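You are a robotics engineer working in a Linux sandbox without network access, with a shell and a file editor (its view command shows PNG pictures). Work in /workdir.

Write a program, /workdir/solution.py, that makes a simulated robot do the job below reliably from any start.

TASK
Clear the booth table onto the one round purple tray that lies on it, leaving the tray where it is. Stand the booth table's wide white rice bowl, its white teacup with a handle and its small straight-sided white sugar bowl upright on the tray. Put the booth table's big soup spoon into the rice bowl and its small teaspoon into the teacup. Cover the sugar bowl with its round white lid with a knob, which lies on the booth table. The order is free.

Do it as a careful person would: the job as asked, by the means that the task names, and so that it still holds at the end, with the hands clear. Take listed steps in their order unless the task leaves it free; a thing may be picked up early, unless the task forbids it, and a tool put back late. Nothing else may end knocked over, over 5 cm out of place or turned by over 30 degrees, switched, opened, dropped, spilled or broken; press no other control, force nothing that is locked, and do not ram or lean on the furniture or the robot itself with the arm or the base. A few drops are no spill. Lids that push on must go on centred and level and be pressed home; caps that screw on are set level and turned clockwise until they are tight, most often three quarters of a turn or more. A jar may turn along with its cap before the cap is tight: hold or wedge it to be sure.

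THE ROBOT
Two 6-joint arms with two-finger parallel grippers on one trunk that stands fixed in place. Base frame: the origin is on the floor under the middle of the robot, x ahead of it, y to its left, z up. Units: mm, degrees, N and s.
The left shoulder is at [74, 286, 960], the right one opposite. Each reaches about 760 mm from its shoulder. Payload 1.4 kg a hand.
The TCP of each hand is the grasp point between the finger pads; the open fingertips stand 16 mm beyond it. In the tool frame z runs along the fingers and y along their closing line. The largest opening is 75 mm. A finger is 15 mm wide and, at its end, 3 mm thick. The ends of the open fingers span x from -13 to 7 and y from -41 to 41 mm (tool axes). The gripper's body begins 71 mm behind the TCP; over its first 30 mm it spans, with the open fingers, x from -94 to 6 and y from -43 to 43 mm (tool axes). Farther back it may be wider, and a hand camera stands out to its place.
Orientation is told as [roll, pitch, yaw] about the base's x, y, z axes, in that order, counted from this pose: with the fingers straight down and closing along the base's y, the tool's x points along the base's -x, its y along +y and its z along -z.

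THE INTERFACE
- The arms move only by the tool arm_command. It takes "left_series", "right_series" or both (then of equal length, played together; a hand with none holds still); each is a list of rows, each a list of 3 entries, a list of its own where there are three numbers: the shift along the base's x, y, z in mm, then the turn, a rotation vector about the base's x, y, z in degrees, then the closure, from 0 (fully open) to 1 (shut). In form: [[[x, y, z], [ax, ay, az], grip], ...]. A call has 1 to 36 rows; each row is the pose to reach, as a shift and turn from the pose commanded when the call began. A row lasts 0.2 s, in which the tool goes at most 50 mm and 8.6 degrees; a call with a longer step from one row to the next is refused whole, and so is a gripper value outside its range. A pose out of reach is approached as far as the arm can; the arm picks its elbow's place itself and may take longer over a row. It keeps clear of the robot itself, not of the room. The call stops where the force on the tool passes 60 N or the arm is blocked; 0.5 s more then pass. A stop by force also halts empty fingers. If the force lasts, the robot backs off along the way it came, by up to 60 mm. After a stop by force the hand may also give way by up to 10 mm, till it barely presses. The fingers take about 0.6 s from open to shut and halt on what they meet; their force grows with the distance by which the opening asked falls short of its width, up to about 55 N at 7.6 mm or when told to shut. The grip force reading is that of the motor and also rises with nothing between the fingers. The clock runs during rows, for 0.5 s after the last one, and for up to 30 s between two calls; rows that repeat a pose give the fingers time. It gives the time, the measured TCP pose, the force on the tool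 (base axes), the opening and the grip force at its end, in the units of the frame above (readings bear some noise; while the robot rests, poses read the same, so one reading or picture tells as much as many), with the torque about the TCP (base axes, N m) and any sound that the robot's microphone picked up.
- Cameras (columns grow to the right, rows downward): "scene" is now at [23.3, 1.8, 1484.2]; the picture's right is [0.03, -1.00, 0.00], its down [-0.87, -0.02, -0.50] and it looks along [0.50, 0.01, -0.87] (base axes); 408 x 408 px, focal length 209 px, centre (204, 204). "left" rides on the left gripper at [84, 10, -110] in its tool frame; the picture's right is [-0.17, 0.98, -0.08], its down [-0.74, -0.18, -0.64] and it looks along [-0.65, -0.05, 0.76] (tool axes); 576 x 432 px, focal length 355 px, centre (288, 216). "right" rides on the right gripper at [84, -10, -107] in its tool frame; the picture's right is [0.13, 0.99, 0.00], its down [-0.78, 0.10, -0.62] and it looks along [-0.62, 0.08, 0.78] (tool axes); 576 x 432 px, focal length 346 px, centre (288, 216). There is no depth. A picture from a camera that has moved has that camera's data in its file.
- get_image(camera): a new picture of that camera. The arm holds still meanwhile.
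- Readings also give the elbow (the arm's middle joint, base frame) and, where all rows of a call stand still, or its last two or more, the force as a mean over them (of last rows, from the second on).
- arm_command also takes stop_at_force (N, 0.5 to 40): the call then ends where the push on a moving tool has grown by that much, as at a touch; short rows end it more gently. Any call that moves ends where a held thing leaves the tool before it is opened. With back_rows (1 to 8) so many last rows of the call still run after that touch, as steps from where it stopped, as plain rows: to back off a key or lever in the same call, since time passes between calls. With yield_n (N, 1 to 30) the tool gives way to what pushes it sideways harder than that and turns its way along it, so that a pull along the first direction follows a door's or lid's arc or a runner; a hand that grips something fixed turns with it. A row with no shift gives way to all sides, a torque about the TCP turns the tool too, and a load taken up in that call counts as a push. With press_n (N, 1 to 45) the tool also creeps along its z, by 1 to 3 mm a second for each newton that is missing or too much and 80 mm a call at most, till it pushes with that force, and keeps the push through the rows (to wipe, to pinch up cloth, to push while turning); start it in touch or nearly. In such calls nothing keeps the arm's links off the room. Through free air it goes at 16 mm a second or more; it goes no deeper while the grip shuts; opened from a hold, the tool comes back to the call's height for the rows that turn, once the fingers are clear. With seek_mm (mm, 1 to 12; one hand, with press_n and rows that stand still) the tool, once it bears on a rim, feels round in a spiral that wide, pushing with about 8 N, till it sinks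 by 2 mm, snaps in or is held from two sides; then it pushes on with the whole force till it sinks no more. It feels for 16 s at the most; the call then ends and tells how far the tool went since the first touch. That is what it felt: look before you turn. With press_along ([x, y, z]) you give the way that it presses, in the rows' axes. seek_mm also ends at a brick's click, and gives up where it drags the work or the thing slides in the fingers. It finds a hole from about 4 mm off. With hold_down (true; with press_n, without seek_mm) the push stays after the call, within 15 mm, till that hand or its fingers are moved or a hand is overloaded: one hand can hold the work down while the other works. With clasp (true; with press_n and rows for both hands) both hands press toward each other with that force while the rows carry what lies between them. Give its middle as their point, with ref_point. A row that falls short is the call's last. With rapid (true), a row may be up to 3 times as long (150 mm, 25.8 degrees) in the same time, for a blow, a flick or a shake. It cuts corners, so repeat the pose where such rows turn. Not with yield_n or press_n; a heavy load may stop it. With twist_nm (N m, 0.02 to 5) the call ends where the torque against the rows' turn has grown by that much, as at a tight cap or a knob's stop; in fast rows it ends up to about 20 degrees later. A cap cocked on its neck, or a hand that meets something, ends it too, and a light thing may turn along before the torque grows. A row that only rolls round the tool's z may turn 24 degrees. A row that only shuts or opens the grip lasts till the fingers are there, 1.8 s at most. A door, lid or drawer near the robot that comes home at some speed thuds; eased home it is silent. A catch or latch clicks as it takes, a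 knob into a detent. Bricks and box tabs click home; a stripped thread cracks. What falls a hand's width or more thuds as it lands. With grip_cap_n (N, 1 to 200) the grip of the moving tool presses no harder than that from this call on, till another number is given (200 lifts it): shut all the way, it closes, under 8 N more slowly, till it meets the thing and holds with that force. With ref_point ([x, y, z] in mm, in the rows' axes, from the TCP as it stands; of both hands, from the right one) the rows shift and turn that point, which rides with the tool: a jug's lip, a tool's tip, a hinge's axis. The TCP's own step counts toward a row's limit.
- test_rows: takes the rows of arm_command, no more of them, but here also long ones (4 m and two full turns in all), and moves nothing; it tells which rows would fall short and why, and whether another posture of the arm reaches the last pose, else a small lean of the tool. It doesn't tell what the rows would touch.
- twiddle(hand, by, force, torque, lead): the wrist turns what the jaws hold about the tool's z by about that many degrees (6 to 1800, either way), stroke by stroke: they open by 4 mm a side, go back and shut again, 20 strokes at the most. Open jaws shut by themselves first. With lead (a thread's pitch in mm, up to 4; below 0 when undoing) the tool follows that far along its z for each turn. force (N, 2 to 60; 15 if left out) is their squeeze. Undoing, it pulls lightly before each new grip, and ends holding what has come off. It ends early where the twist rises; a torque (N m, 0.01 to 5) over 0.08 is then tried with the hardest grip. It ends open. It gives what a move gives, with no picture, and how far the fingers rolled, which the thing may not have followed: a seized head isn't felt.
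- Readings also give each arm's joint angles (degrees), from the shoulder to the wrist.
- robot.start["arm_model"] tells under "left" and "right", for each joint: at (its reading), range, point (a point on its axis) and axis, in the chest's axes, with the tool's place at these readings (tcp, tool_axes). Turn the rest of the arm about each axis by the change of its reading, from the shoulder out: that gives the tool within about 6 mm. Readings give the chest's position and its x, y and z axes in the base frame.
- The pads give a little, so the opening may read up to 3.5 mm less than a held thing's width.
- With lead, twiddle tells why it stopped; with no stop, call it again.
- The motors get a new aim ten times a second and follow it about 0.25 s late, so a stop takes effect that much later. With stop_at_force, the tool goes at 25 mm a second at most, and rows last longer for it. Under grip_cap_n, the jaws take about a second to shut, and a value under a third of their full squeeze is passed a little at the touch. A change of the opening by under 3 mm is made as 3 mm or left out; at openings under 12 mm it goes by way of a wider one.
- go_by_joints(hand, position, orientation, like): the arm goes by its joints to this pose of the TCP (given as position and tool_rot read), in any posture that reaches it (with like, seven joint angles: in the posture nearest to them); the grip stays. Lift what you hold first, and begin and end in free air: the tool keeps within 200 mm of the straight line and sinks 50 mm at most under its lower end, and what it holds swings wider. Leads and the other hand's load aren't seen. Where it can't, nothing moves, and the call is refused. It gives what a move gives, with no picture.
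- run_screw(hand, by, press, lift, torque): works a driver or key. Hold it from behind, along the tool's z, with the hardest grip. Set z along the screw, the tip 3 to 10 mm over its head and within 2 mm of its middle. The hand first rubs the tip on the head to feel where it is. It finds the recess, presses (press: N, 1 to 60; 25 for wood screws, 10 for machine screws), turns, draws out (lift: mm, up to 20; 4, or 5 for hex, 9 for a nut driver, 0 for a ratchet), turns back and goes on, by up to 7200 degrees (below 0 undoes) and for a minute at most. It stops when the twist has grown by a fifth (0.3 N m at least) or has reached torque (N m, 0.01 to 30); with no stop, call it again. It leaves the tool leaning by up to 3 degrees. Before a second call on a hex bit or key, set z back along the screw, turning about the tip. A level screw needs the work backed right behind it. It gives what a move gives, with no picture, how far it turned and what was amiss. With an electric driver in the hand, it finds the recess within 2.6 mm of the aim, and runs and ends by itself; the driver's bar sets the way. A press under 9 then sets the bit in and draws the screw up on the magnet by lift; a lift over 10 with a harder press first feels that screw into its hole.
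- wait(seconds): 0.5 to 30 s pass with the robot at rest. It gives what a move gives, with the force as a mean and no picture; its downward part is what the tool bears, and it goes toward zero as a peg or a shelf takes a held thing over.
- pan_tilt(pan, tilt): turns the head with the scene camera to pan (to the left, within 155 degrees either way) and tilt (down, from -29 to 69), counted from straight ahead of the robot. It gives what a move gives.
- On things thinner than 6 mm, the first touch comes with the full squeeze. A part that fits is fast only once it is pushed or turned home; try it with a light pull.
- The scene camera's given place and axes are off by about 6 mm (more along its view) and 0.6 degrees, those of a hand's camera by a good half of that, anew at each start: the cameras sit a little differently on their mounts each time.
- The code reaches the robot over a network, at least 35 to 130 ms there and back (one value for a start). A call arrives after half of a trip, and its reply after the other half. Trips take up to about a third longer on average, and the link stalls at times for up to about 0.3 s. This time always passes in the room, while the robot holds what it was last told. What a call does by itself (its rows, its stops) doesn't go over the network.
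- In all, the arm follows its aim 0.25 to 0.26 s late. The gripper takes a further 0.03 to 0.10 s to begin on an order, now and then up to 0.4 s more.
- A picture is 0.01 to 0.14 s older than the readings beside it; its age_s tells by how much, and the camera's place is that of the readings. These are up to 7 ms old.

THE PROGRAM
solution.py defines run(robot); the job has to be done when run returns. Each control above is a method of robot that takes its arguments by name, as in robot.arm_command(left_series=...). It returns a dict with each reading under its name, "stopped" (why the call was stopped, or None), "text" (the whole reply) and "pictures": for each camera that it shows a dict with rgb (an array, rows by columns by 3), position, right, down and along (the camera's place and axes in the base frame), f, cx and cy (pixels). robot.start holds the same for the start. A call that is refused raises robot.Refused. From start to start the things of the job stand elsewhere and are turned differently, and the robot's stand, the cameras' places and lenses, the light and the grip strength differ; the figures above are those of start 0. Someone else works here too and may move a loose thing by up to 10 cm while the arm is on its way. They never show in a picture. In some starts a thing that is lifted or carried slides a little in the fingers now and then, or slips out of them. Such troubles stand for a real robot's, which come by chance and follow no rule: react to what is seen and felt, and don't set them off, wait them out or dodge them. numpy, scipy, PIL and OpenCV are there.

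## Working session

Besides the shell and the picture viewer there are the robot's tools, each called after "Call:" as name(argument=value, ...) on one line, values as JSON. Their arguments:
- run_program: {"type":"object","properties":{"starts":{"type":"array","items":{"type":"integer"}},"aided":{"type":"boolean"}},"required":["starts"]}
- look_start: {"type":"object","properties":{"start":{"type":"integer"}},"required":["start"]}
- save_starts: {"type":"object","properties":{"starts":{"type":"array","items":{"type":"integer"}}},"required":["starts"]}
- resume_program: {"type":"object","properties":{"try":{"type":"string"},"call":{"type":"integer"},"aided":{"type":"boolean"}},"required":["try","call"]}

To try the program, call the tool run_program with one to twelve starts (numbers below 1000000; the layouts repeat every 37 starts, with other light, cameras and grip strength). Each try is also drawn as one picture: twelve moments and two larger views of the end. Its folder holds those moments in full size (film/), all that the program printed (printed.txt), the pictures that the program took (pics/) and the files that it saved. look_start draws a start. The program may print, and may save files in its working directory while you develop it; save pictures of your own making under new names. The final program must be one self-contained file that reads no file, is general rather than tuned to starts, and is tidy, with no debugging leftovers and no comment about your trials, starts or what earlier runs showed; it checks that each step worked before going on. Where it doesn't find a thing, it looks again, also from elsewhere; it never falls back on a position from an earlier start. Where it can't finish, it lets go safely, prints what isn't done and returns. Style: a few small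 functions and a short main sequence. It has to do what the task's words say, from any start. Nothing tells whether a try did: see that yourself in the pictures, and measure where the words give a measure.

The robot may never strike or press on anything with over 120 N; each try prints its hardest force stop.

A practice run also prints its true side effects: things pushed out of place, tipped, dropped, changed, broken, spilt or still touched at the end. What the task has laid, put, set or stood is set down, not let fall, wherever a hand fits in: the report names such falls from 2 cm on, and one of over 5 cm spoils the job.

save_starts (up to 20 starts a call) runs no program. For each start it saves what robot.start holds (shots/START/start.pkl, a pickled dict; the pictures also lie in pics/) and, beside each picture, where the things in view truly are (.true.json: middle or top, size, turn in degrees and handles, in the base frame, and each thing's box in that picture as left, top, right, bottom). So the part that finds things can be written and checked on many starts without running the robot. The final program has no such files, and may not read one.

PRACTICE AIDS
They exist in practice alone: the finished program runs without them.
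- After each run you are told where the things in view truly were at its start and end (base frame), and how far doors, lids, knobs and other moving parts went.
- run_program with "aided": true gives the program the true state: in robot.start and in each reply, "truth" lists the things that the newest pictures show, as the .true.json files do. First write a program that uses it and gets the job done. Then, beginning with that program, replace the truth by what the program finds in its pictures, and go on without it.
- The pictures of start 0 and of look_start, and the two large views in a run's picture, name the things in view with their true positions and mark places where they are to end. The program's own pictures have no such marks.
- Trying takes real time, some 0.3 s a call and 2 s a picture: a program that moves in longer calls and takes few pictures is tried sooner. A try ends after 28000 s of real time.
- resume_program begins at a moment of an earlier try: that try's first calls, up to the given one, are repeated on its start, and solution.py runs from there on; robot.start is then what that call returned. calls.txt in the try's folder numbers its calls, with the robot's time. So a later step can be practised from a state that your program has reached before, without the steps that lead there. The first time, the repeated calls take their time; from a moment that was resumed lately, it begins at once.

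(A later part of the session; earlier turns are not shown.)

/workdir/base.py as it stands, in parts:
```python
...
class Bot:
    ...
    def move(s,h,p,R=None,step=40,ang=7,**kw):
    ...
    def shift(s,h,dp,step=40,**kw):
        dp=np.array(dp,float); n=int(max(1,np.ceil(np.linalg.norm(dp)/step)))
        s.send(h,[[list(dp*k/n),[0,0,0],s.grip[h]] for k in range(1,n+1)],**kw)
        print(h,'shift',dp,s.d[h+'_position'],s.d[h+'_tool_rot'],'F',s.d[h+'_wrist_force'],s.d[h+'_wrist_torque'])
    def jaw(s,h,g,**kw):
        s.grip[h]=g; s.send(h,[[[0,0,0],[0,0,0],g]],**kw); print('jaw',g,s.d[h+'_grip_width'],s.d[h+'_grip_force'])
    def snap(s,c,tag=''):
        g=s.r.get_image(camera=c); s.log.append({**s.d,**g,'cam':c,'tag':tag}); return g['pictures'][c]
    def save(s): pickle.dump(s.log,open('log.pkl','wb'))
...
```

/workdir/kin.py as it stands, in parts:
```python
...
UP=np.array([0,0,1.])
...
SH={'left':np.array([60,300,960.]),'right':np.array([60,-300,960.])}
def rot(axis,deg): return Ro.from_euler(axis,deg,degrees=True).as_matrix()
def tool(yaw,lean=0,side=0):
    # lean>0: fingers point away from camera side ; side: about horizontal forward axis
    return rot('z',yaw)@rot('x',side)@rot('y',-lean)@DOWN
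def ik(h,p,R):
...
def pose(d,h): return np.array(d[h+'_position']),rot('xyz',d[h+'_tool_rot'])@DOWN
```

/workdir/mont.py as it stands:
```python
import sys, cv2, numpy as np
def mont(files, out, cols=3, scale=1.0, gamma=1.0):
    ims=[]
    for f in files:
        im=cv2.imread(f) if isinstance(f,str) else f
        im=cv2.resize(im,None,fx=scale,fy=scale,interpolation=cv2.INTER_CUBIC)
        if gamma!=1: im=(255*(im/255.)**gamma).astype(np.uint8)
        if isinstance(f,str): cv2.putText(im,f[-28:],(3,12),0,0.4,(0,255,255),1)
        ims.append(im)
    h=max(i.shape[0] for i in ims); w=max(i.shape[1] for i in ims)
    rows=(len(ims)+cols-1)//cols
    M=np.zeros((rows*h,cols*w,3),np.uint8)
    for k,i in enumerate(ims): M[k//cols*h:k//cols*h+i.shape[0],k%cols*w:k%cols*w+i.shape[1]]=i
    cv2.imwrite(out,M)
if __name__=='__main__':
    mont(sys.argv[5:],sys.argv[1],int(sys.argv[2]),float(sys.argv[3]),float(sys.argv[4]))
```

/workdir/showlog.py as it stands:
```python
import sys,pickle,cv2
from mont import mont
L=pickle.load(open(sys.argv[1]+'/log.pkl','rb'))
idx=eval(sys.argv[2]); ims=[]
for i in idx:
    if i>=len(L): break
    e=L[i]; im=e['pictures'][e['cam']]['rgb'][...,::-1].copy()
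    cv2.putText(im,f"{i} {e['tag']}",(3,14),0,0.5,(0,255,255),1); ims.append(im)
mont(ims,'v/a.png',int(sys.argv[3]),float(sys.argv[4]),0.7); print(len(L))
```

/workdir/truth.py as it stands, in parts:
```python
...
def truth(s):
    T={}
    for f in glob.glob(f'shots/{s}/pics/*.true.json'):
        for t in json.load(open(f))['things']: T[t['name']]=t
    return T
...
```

View /workdir/v/a.png

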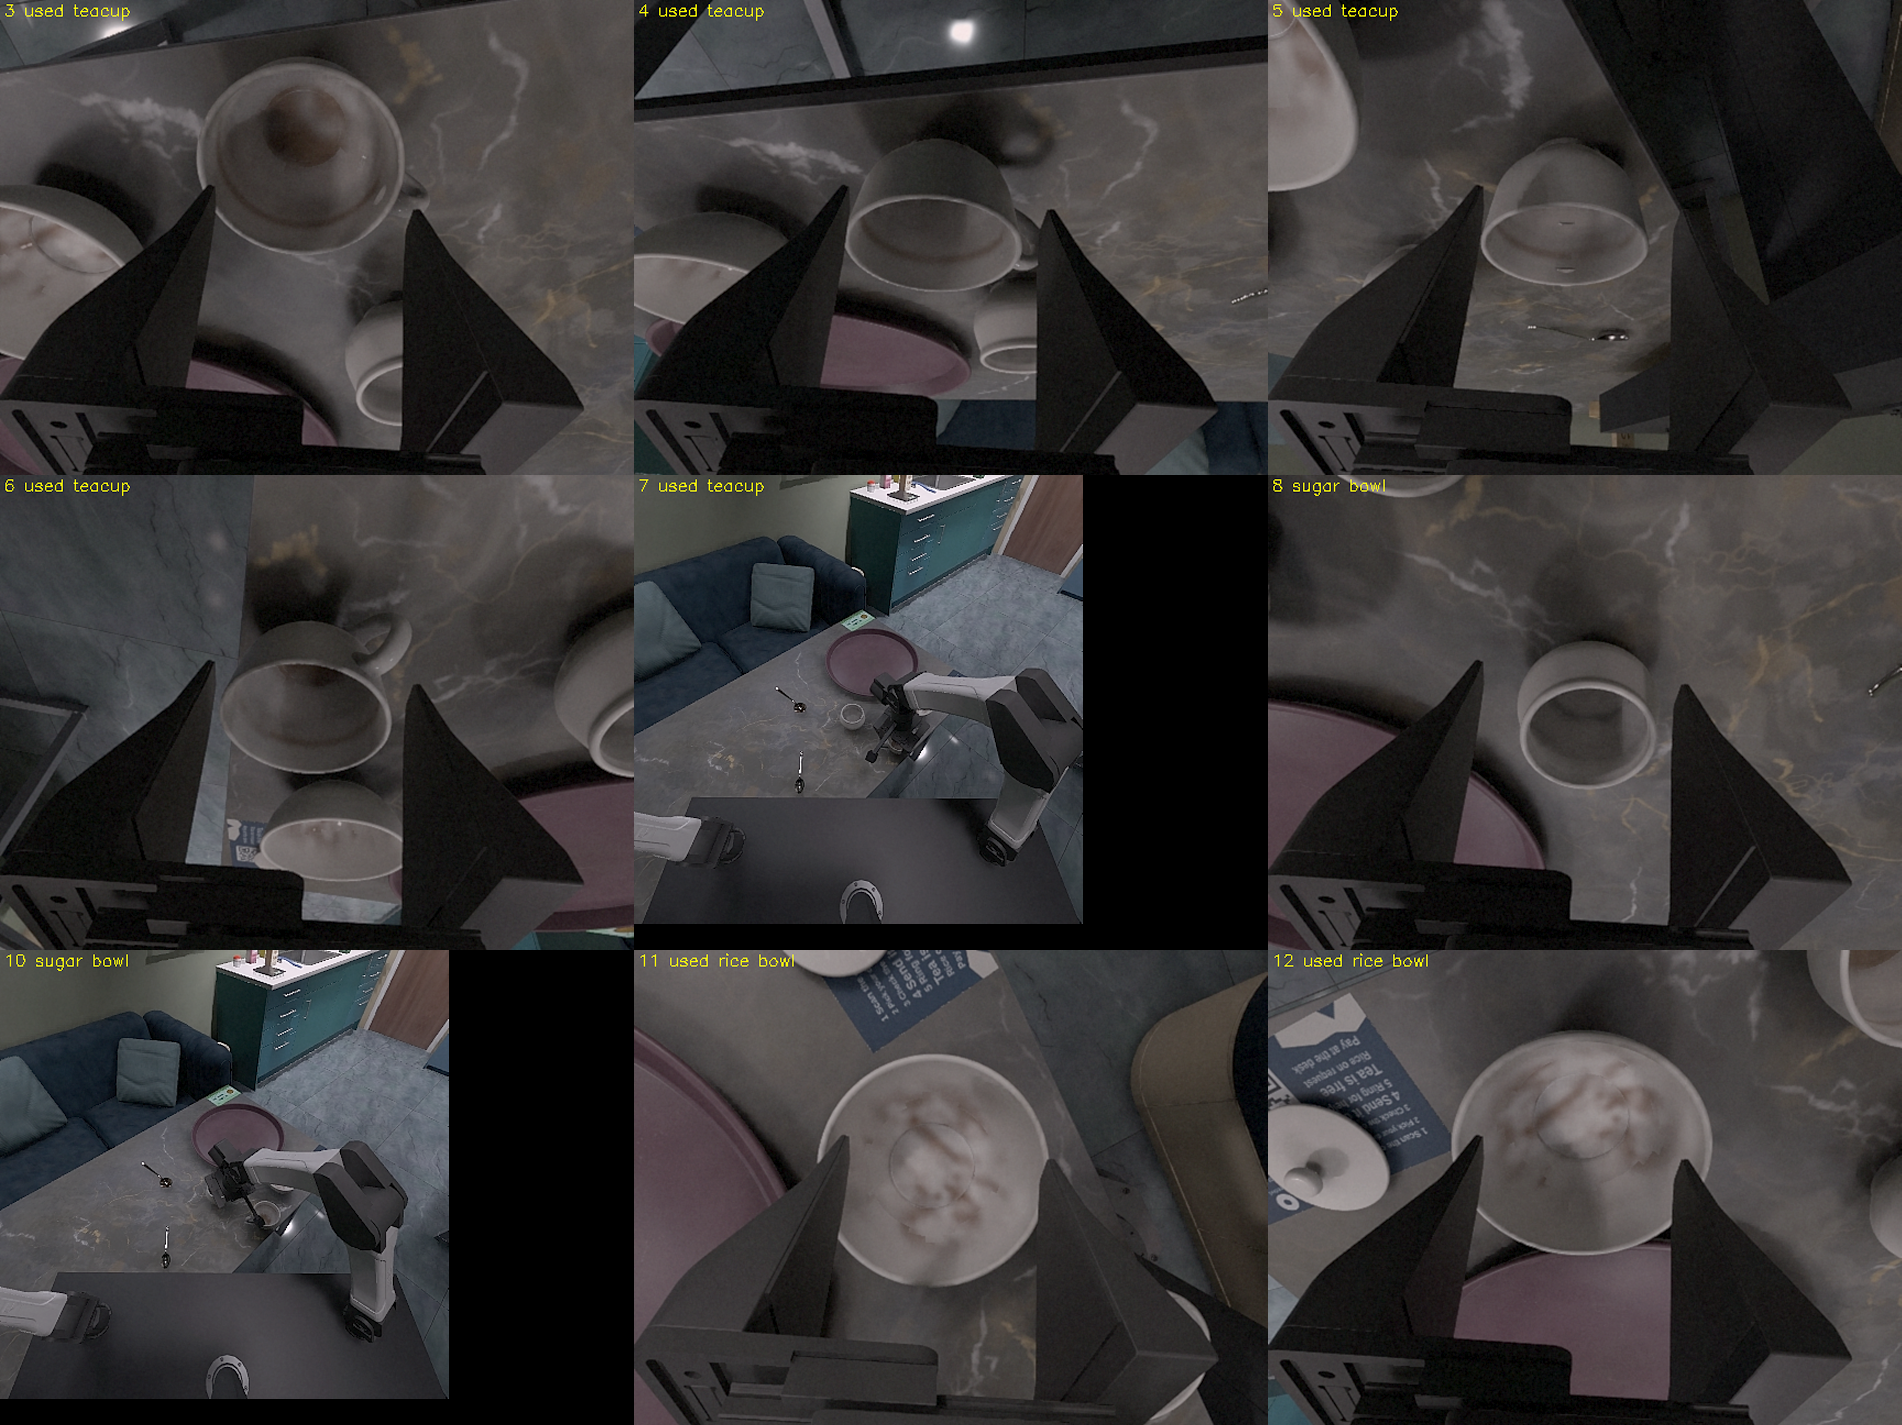

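View /workdir/runs/005_start0/film.png

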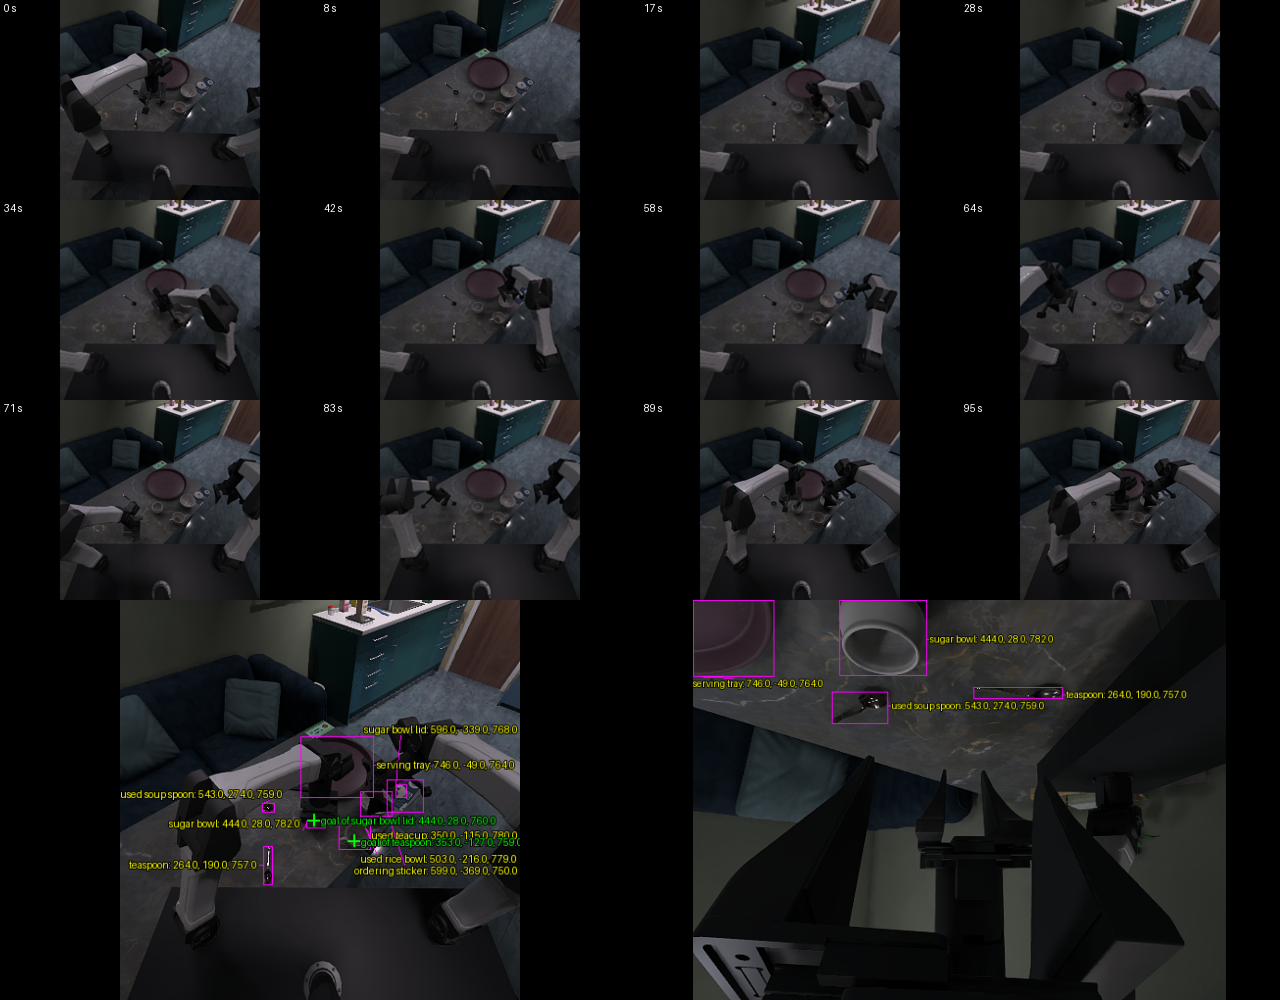

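```bash
cd /workdir; python3 showlog.py runs/005_start0 "[9,13,16,17,18,20,21,24,25,27,29,31]" 3 1.0
```

```text
33
```

View /workdir/v/a.png

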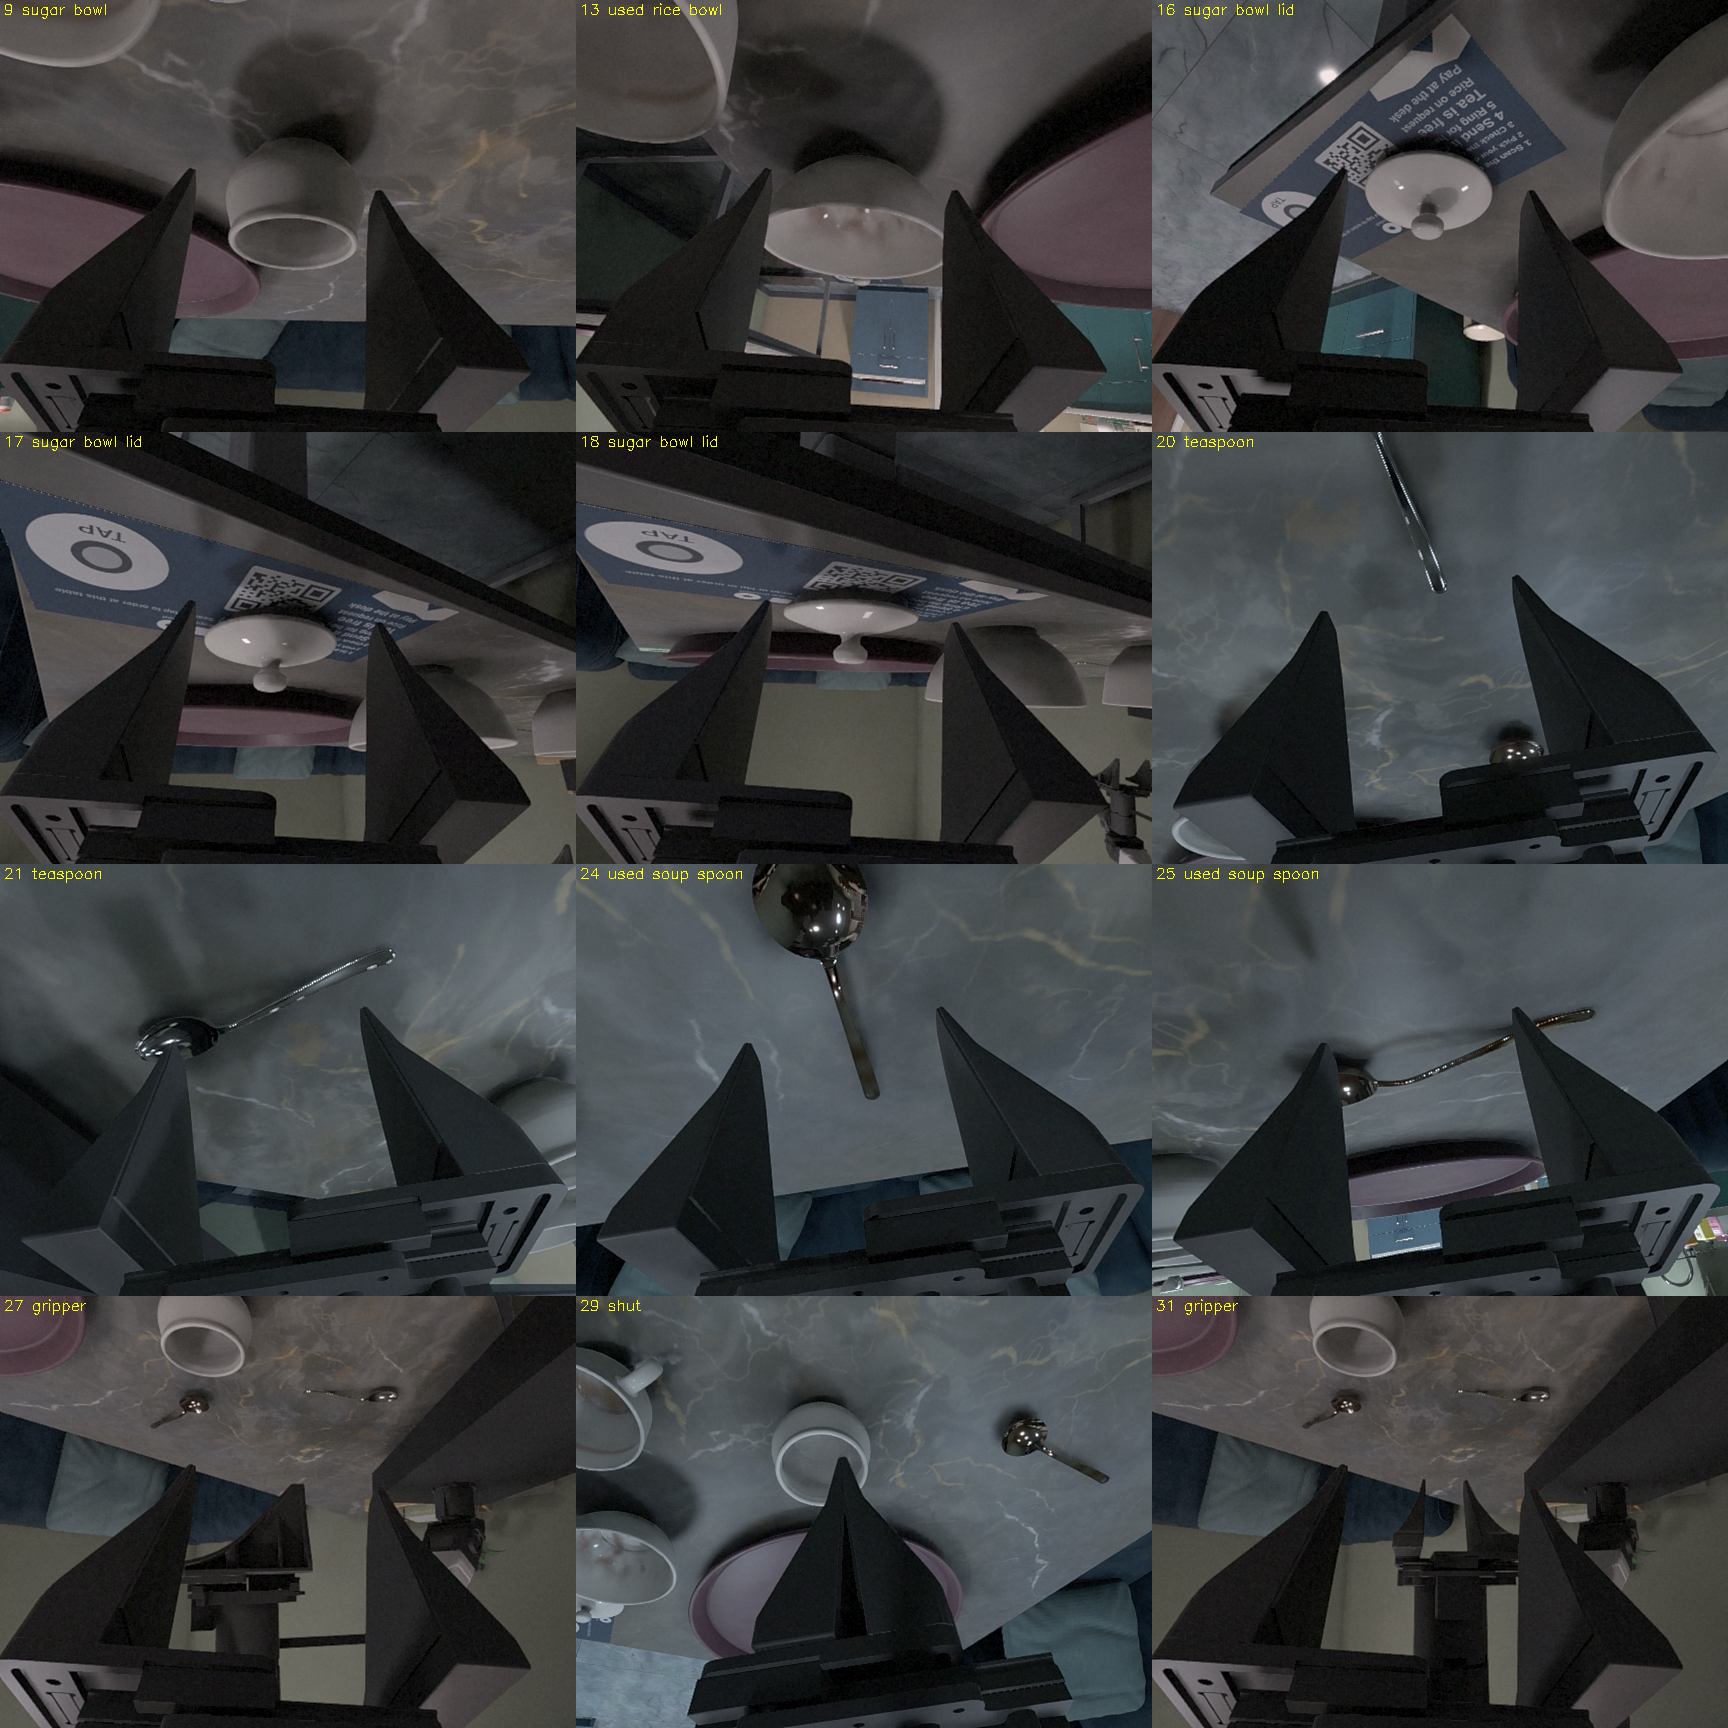

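```bash
cd /workdir; cat > vis.py <<'E'
import numpy as np, cv2, pickle
from kin import *
def axes(c): return np.c_[c['right'],c['down'],c['along']]
def proj(c,P):
    q=(np.asarray(P,float)-c['position'])@axes(c)
    return q[...,:2]/np.maximum(q[...,2:],1e-3)*c['f']+[c['cx'],c['cy']]
def plane_view(c,o,u,v,w,h,res,grid=10,g=0.5):
    U,V=np.meshgrid(np.arange(-w,w,res),np.arange(-h,h,res))
    uv=proj(c,np.array(o)+U[...,None]*u+V[...,None]*v).astype(np.float32)-0.5
    im=cv2.remap(c['rgb'][...,::-1].copy(),uv[...,0],uv[...,1],cv2.INTER_CUBIC)
    im=(255*np.clip(im/np.percentile(im,99.5),0,1)**g).astype(np.uint8)
    if grid:
        for a in range(-int(w//grid)*grid,int(w)+1,grid):
            for b in range(-int(h//grid)*grid,int(h)+1,grid):
                cv2.circle(im,(int((a+w)/res),int((b+h)/res)),2 if a%50==0 and b%50==0 else 1,(0,0,255) if a==0 or b==0 else (0,255,255),-1)
    return im
def load(r): return pickle.load(open(r+'/log.pkl','rb'))
def pic(e): return e['pictures'][e['cam']]
E
python3 - <<'E'
from vis import *; from mont import mont
L=load('runs/005_start0'); ims=[]
p,R=pose(L[27],'left'); ims.append(plane_view(pic(L[27]),p+R@[-50,-38,-50],R[:,0],R[:,2],150,120,0.5))
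p,R=pose(L[31],'left'); ims.append(plane_view(pic(L[31]),p+R@[-50,0,-50],R[:,1],R[:,2],150,120,0.5))
def side(i,c,w=70):
    C=pic(L[i]); d=np.array(c)-C['position']; u=np.cross(d,UP); u/=np.linalg.norm(u); print(C['position'],d)
    return plane_view(C,c,u,-UP,w,w*.8,w/300,g=0.7)
ims.append(side(18,[596,-339,768],50)); ims.append(side(18,[503,-216,779],90)); ims.append(side(9,[444,28,782])); ims.append(side(4,[350,-115,780]))
mont(ims,'v/a.png',3)
for t in L[-2]['truth']: print(t)
E
```

```text
[ 536.4 -535.7  800.1] [ 59.6 196.7 -32.1]
[ 536.4 -535.7  800.1] [-33.4 319.7 -21.1]
[282.2 -76.5 903.3] [ 161.8  104.5 -121.3]
[ 211.9 -207.7  911.5] [ 138.1   92.7 -131.5]
{'name': 'used rice bowl', 'centre': [503.0, -216.0, 779.0], 'size': [125.0, 123.0, 60.0], 'yaw': -30.0, 'tilt': 0, 'foot_top_z': [749.0, 810.0]}
{'name': 'tray', 'top': [746.0, -49.0, 753.0], 'size': [276.0, 276.0], 'yaw': 61.0}
{'name': 'used teacup', 'centre': [350.0, -115.0, 780.0], 'size': [112.0, 86.0, 62.0], 'yaw': 103.0, 'tilt': 0, 'foot_top_z': [749.0, 811.0], 'handles': [[338.0, -64.0, 790.0]]}
{'name': 'sugar bowl', 'centre': [444.0, 28.0, 782.0], 'size': [89.0, 89.0, 65.0], 'yaw': 61.0, 'tilt': 0, 'foot_top_z': [749.0, 814.0]}
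{'name': 'sugar bowl lid', 'centre': [596.0, -339.0, 768.0], 'size': [78.0, 78.0, 36.0], 'yaw': 43.0, 'tilt': 0, 'foot_top_z': [750.0, 786.0], 'handles': [[596.0, -338.0, 782.0]]}
{'name': 'used soup spoon', 'centre': [543.0, 274.0, 759.0], 'size': [177.0, 45.0, 18.0], 'yaw': -132.0, 'tilt': 0, 'foot_top_z': [749.0, 768.0], 'handles': [[559.0, 292.0, 758.0]]}
{'name': 'teaspoon', 'centre': [264.0, 190.0, 757.0], 'size': [140.0, 29.0, 14.0], 'yaw': -174.0, 'tilt': 0, 'foot_top_z': [749.0, 764.0], 'handles': [[284.0, 192.0, 756.0]]}
{'name': 'ordering sticker', 'centre': [599.0, -369.0, 750.0], 'size': [204.0, 98.0, 0.0], 'yaw': -42.0, 'tilt': 0, 'foot_top_z': [749.0, 750.0]}
{'name': 'serving tray', 'centre': [746.0, -49.0, 764.0], 'size': [404.0, 404.0, 29.0], 'yaw': 61.0, 'tilt': 0, 'foot_top_z': [749.0, 778.0]}
```

View /workdir/v/a.png

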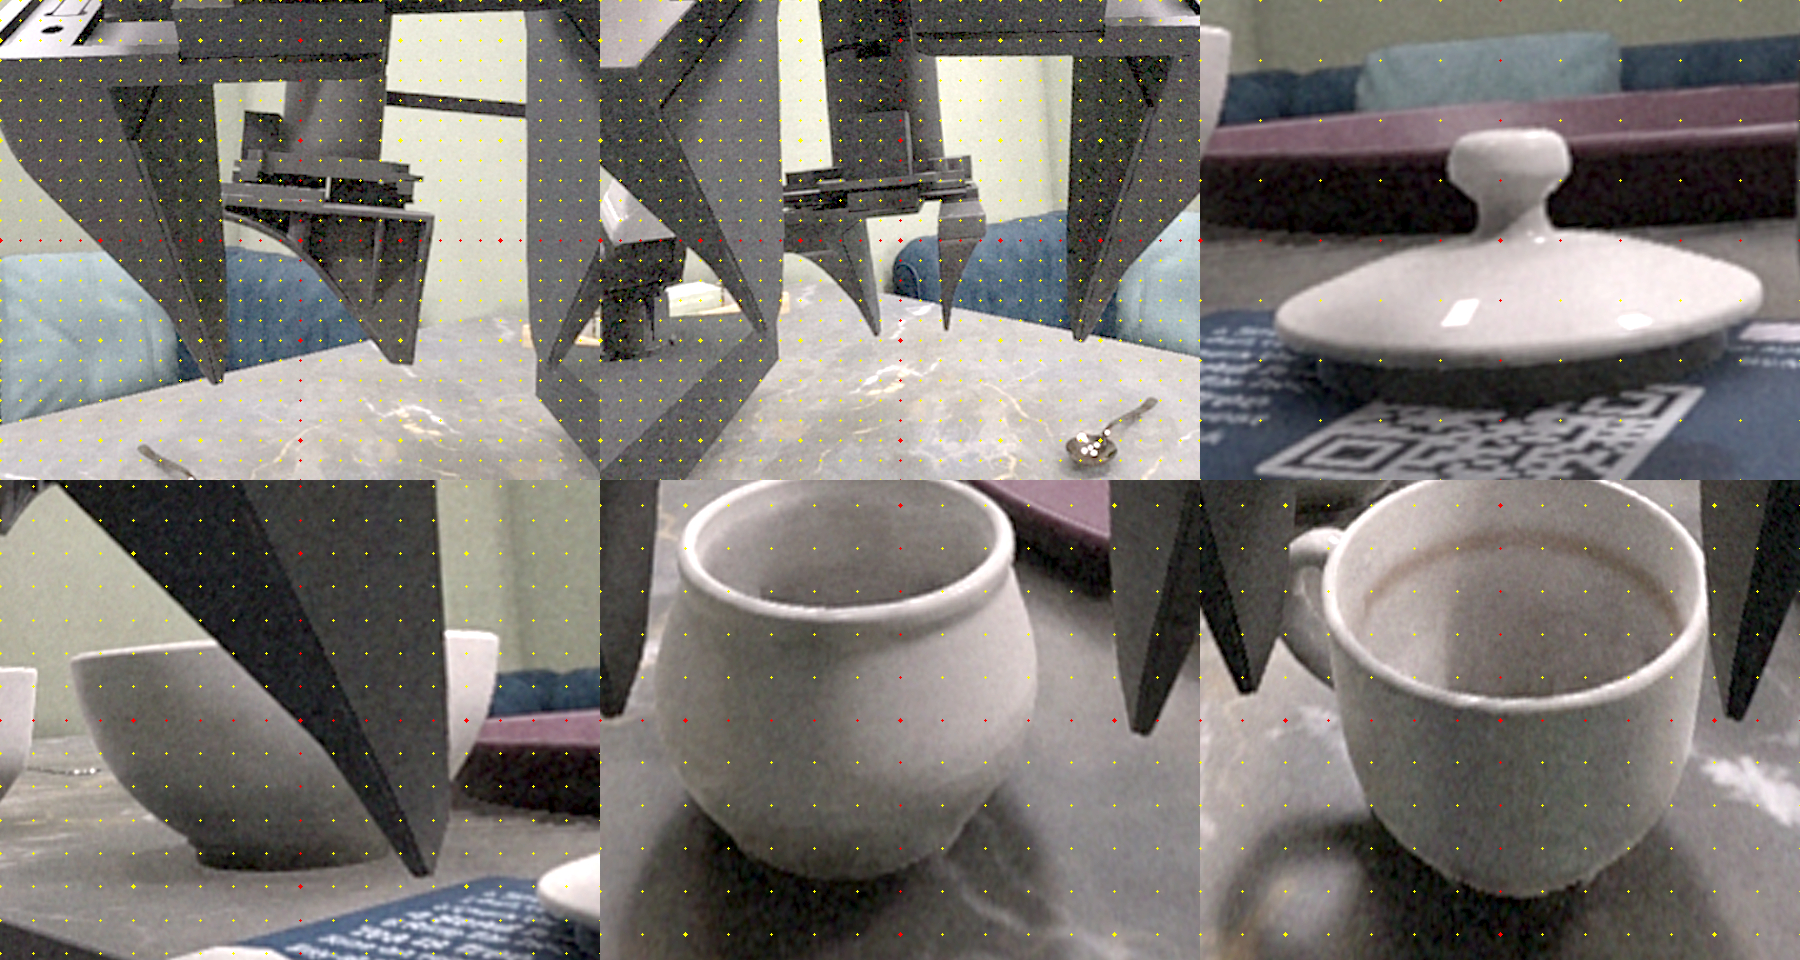

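```bash
cd /workdir; cat >> vis.py <<'E'
def true_circles(T):
    T={t['name']:t for t in T} if isinstance(T,list) else T
    o={}
    for n,k,r,dz in (('used rice bowl','bowl',60.5,-1),('used teacup','cup',41.2,-1),('sugar bowl','sugar',33.3,-1),('sugar bowl lid','lid',39,-27),('serving tray','tray',200,-1)):
        if n in T:
            t=T[n]; c=np.array(t['centre']); c[2]=t['foot_top_z'][1]+dz
            if k=='cup': c-=13*rot('z',t['yaw'])[:,0]
            o[k]=(c,r)
    if 'tray' in T: o['tray']=(np.array(T['tray']['top'])+[0,0,24],200)
    return o
def circle(c,r,n=UP,k=90):
    a=np.linspace(0,2*np.pi,k,endpoint=False); u=np.cross([0,1,0],n); u/=np.linalg.norm(u); v=np.cross(n,u)
    return c+r*(np.cos(a)[:,None]*u+np.sin(a)[:,None]*v)
def bright(C,g=0.6): return (255*(C['rgb'][...,::-1]/255.)**g).astype(np.uint8).copy()
def dots(im,uv,col=(0,255,0)):
    for u,v in uv:
        if 0<=u<im.shape[1] and 0<=v<im.shape[0]: cv2.circle(im,(int(u),int(v)),1,col,-1)
E
python3 - <<'E'
from vis import *; from mont import mont; from truth import truth
L=load('runs/005_start0'); ims=[]
for i in (3,5,6,8,16,29):
    C=pic(L[i]); im=bright(C)
    for c,r in true_circles(L[i]['truth']).values(): dots(im,proj(C,circle(c,r)))
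    ims.append(im)
for s,h in ((2,'left'),(4,'left'),(3,'right'),(15,'right'),(9,'left'),(46,'left')):
    C=pickle.load(open(f'shots/{s}/start.pkl','rb'))['pictures'][h]; im=bright(C)
    for c,r in true_circles(truth(s)).values(): dots(im,proj(C,circle(c,r)))
    ims.append(im)
mont(ims,'v/a.png',3,0.9)
E
```

```text
(no output)
```

View /workdir/v/a.png

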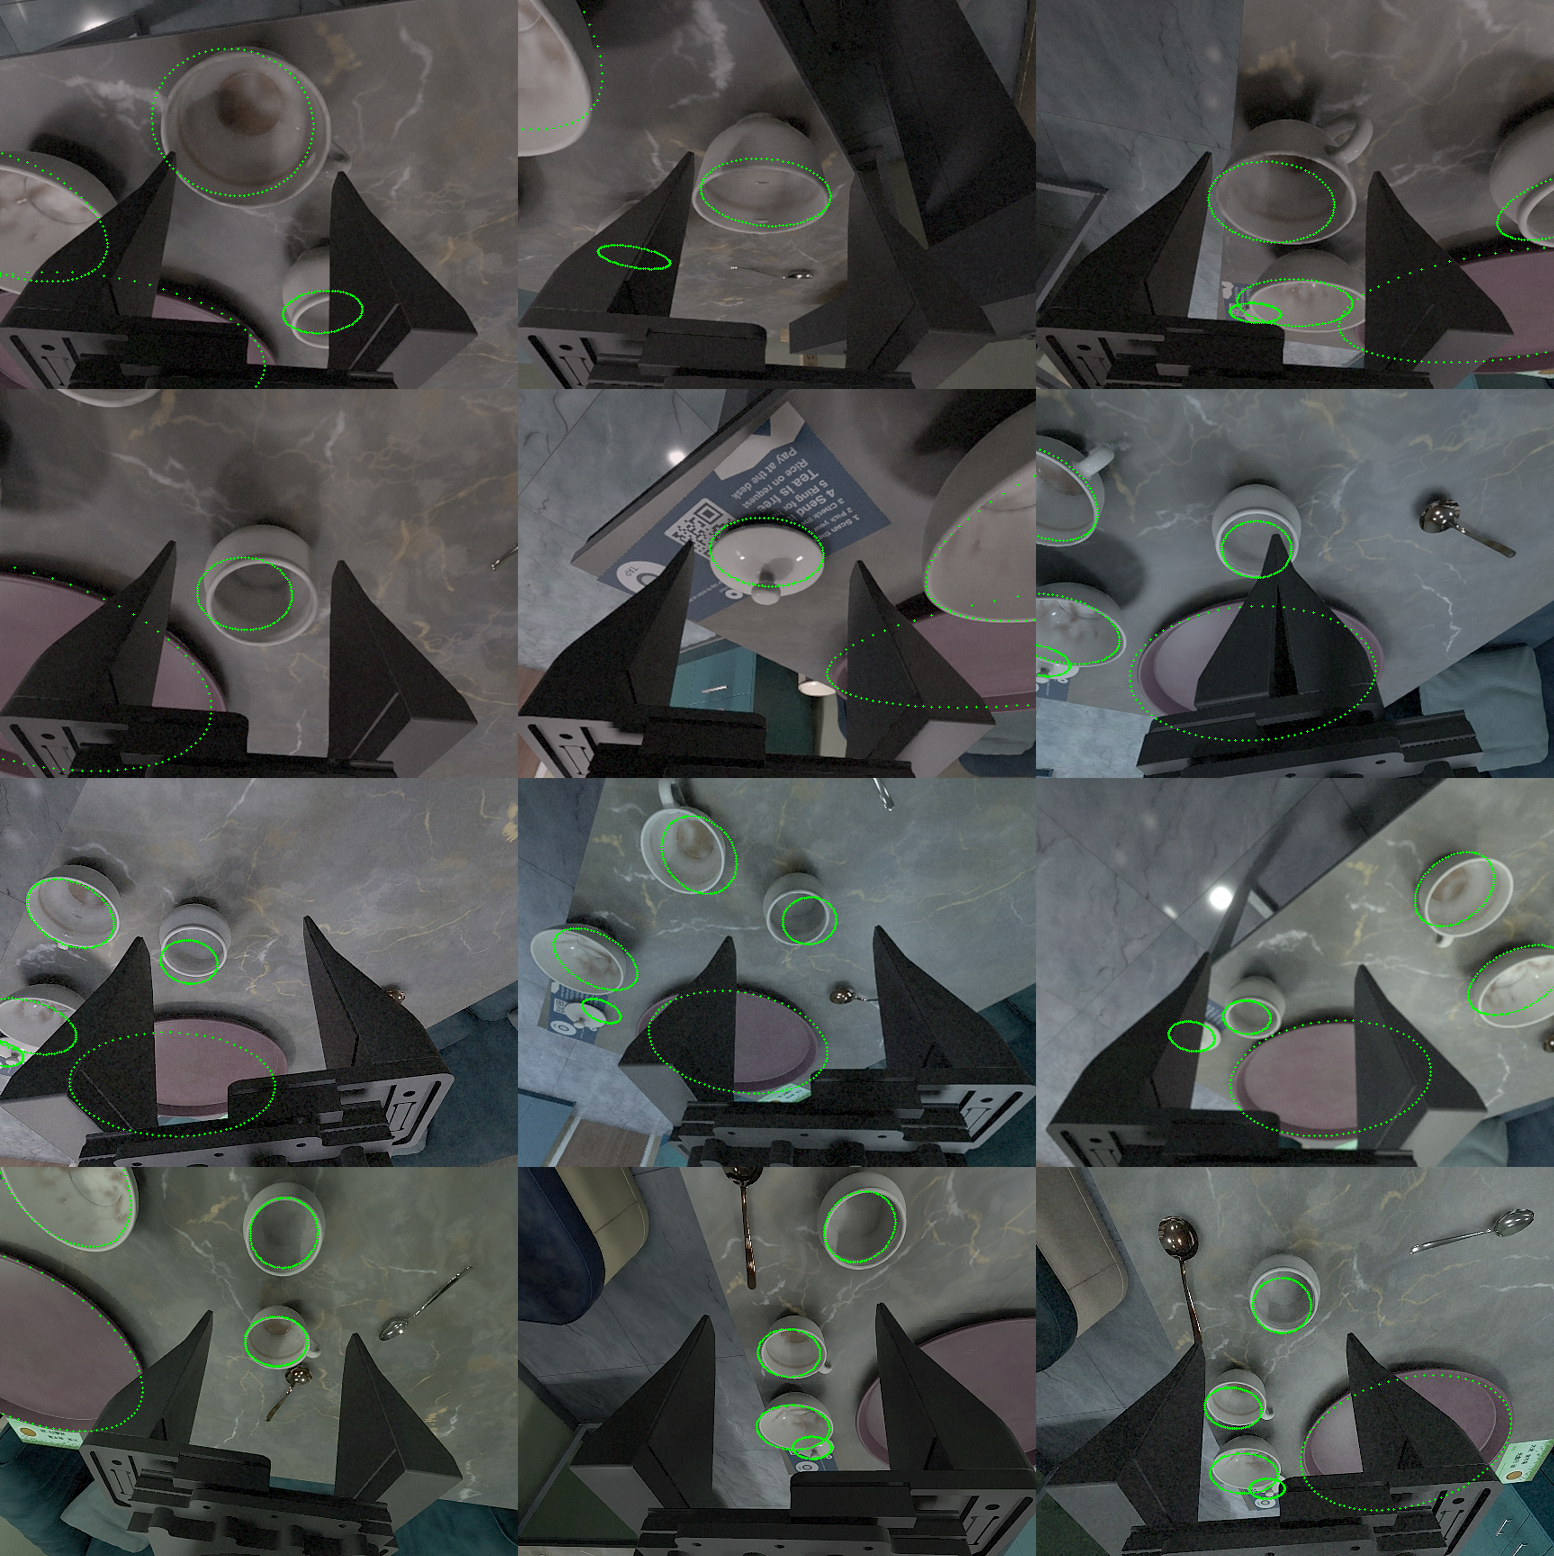

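```bash
cd /workdir; cat > e2.py <<'E'
def run(robot):
    b=Bot(robot)
    try:
        b.move('left',[300,300,1000],tool(0))
        b.move('left',[300,400,850],tool(0))
        for tgt,R in (([200,400,770],tool(0)),([160,400,770],tool(0)),([160,400,770],tool(90)),([130,400,770],tool(90)),([200,200,770],tool(0,30)),([900,200,770],tool(0,30))):
            p0,R0=b.pose('left')
            r=robot.test_rows(left_series=[[list(np.array(tgt)-p0),list(Ro.from_matrix(R@R0.T).as_rotvec(degrees=True)),0]])
            print(tgt,ik('left',np.array(tgt),R)[0].round(),{k:v for k,v in r.items() if k not in('truth','pictures')})
        b.jaw('left',0.6)
        for x,lean in ((330,0),(450,20),(640,45)):
            b.move('left',[x,420,800],tool(10,lean)); b.move('left',[x,420,785],tool(10,lean))
            for i in range(9): b.shift('left',[0,0,-4])
            b.shift('left',[0,0,45])
            b.shift('left',[0,0,-60],step=5,stop_at_force=3); print(b.d['time'])
            b.shift('left',[0,0,0]); b.shift('left',[0,0,40])
        b.move('left',[400,30,960],tool(0))
        b.move('right',[330,-130,1010],tool(90,45))
        b.snap('right','gripper')
        b.move('left',[300,300,1000],tool(0))
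        b.move('right',[250,-130,900],tool(110,45))
        b.snap('right','plate')
        b.move('right',[330,-230,1050],tool(0,30))
        for h,s in (('left',1),('right',-1)):
            for a in (0,40,80,120):
                b.move(h,SH[h]+rot('z',s*a)@[380,0,130],tool(s*a,30))
        b.snap('scene')
        for pan,tilt in ((90,45),(150,45),(-90,45),(-150,45)):
            robot.pan_tilt(pan=pan,tilt=tilt); b.snap('scene')
    finally: b.save()
E
cat kin.py base.py e2.py > solution.py
```

```text
(no output)
```

Call:
run_program(starts=[0], aided=true)

```text
start 0: the program ran to its end; ended at 84 s after 78 calls; force stops 0; side effects: none; picture: runs/006_start0/film.png
truly, at the start (base frame, mm): used rice bowl middle [500.0, -204.0, 779.0], turned -30.0 degrees; tray top [746.0, -49.0, 753.0], turned 61.0 degrees; used teacup middle [350.0, -115.0, 780.0], turned 103.0 degrees; sugar bowl middle [444.0, 28.0, 782.0], turned 61.0 degrees; sugar bowl lid middle [596.0, -339.0, 768.0], turned 43.0 degrees; used soup spoon middle [543.0, 274.0, 759.0], turned -132.0 degrees; teaspoon middle [264.0, 190.0, 757.0], turned -174.0 degrees; ordering sticker middle [599.0, -369.0, 750.0], turned -42.0 degrees
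truly, at the end (base frame, mm): used rice bowl middle [500.0, -204.0, 779.0], turned -30.0 degrees; tray top [746.0, -49.0, 753.0], turned 61.0 degrees; used teacup middle [350.0, -115.0, 780.0], turned 103.0 degrees; sugar bowl middle [444.0, 28.0, 782.0], turned 61.0 degrees; sugar bowl lid middle [596.0, -339.0, 768.0], turned 43.0 degrees; used soup spoon middle [543.0, 274.0, 759.0], turned -132.0 degrees; teaspoon middle [264.0, 190.0, 757.0], turned -174.0 degrees
truly, parts that move: call button slides from 0 (shut) to 3 (open) mm: -0 at the start, -0 to -0 on the way, -0 at the end
.] [642.7, 421.3, 775.7] [-0.1, -45.4, 10.1] F [-2.8, -0.2, 2.1] [-0.04, 0.08, -0.01]
left shift [ 0.  0. -4.] [642.2, 421.3, 770.6] [-0.1, -45.3, 10.1] F [-4.0, 0.5, 1.1] [-0.04, 0.07, -0.06]
left shift [ 0.  0. -4.] [642.2, 421.0, 766.7] [-0.1, -45.3, 10.1] F [-0.7, 0.3, 3.0] [-0.03, 0.11, -0.02]
left shift [ 0.  0. -4.] [643.2, 421.7, 765.9] [-0.1, -45.5, 10.1] F [-4.2, -1.2, 3.3] [-0.07, 0.06, -0.03]
left shift [ 0.  0. -4.] [643.9, 421.5, 765.6] [-0.1, -45.7, 10.1] F [-4.4, 0.7, 3.7] [-0.04, 0.08, -0.02]
left shift [ 0.  0. -4.] [644.0, 421.5, 765.1] [-0.1, -45.7, 10.1] F [-11.1, -1.7, 7.0] [-0.11, 0.04, -0.06]
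left shift [ 0.  0. -4.] [644.1, 421.6, 764.8] [-0.1, -45.7, 10.1] F [-12.2, -1.3, 7.6] [-0.11, 0.09, -0.09]
left shift [ 0.  0. 45.] [638.7, 420.3, 780.3] [-0.1, -44.4, 10.1] F [-2.8, 0.3, -0.3] [0.04, -0.07, -0.06]
STOP stopped in row 1 (left hand): the force on the tool changed by as much as was asked; the commanded pose now lies on the row's line, as far along as the tool got
left shift [  0.   0. -60.] [638.4, 421.0, 779.9] [-0.1, -44.3, 10.2] F [0.3, 0.1, -0.8] [-0.02, 0.0, 0.0]
43.0
left shift [0. 0. 0.] [638.4, 421.0, 779.9] [-0.1, -44.3, 10.2] F [0.6, 0.0, -0.3] [-0.01, 0.01, 0.0]
left shift [ 0.  0. 40.] [631.9, 419.2, 805.8] [-0.2, -43.0, 10.2] F [0.2, 1.0, -3.1] [-0.02, -0.09, -0.01]
left to [400  30 960] err [20.9 27.1  6.8] [-0.1 -5.   0.3] F [2.1, -0.4, 0.1] t 47.7
right to [ 330 -130 1010] err [-2.  -2.4 -0.3] [-0.5  0.4 -0.6] F [-3.4, -0.9, -0.1] t 51.3
left to [ 300  300 1000] err [ 3.2 -0.6 -3.6] [0.4 0.  0.5] F [4.3, -1.2, 2.0] t 53.4
right to [ 250 -130  900] err [3.3 1.1 4.2] [ 0.2 -0.7  0.1] F [0.8, 0.0, 1.9] t 54.8
right to [ 330 -230 1050] err [-3.   1.  -5.2] [ 0.6 -0.9  0.8] F [-3.3, -0.1, -4.5] t 58.7
left to [ 440.  300. 1090.] err [-6.8 -2.2 -0.5] [-0.2  0.6 -0.2] F [0.0, -1.5, 0.1] t 60.5
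left to [ 351.  544. 1090.] err [ 2.2 -1.9 -1.6] [ 0.2  0.  -0.3] F [-6.3, -4.7, -7.8] t 62.6
left to [ 126.  674. 1090.] err [ 1.2  2.3 -0.3] [0.3 0.  0.3] F [0.2, 0.9, 0.0] t 64.6
left to [-130.  629. 1090.] err [ 0.1 -0.8  2.1] [0.2 0.1 0. ] F [3.3, -4.6, -6.0] t 66.6
right to [ 440. -300. 1090.] err [0.5 0.3 2.3] [-0.2 -0.1 -0.7] F [-6.6, 0.0, -6.3] t 68.0
right to [ 351. -544. 1090.] err [ 0.2 -0.1 -0.9] [0.1 0.4 0.4] F [2.1, -1.1, 2.4] t 70.1
right to [ 126. -674. 1090.] err [0.8 2.2 2.2] [-0.2 -0.   0.3] F [-1.0, 5.8, -5.2] t 72.1
right to [-130. -629. 1090.] err [ 2.9 -0.7 -3.8] [ 0.2 -0.2 -0.2] F [3.2, 6.6, -5.9] t 74.1
```

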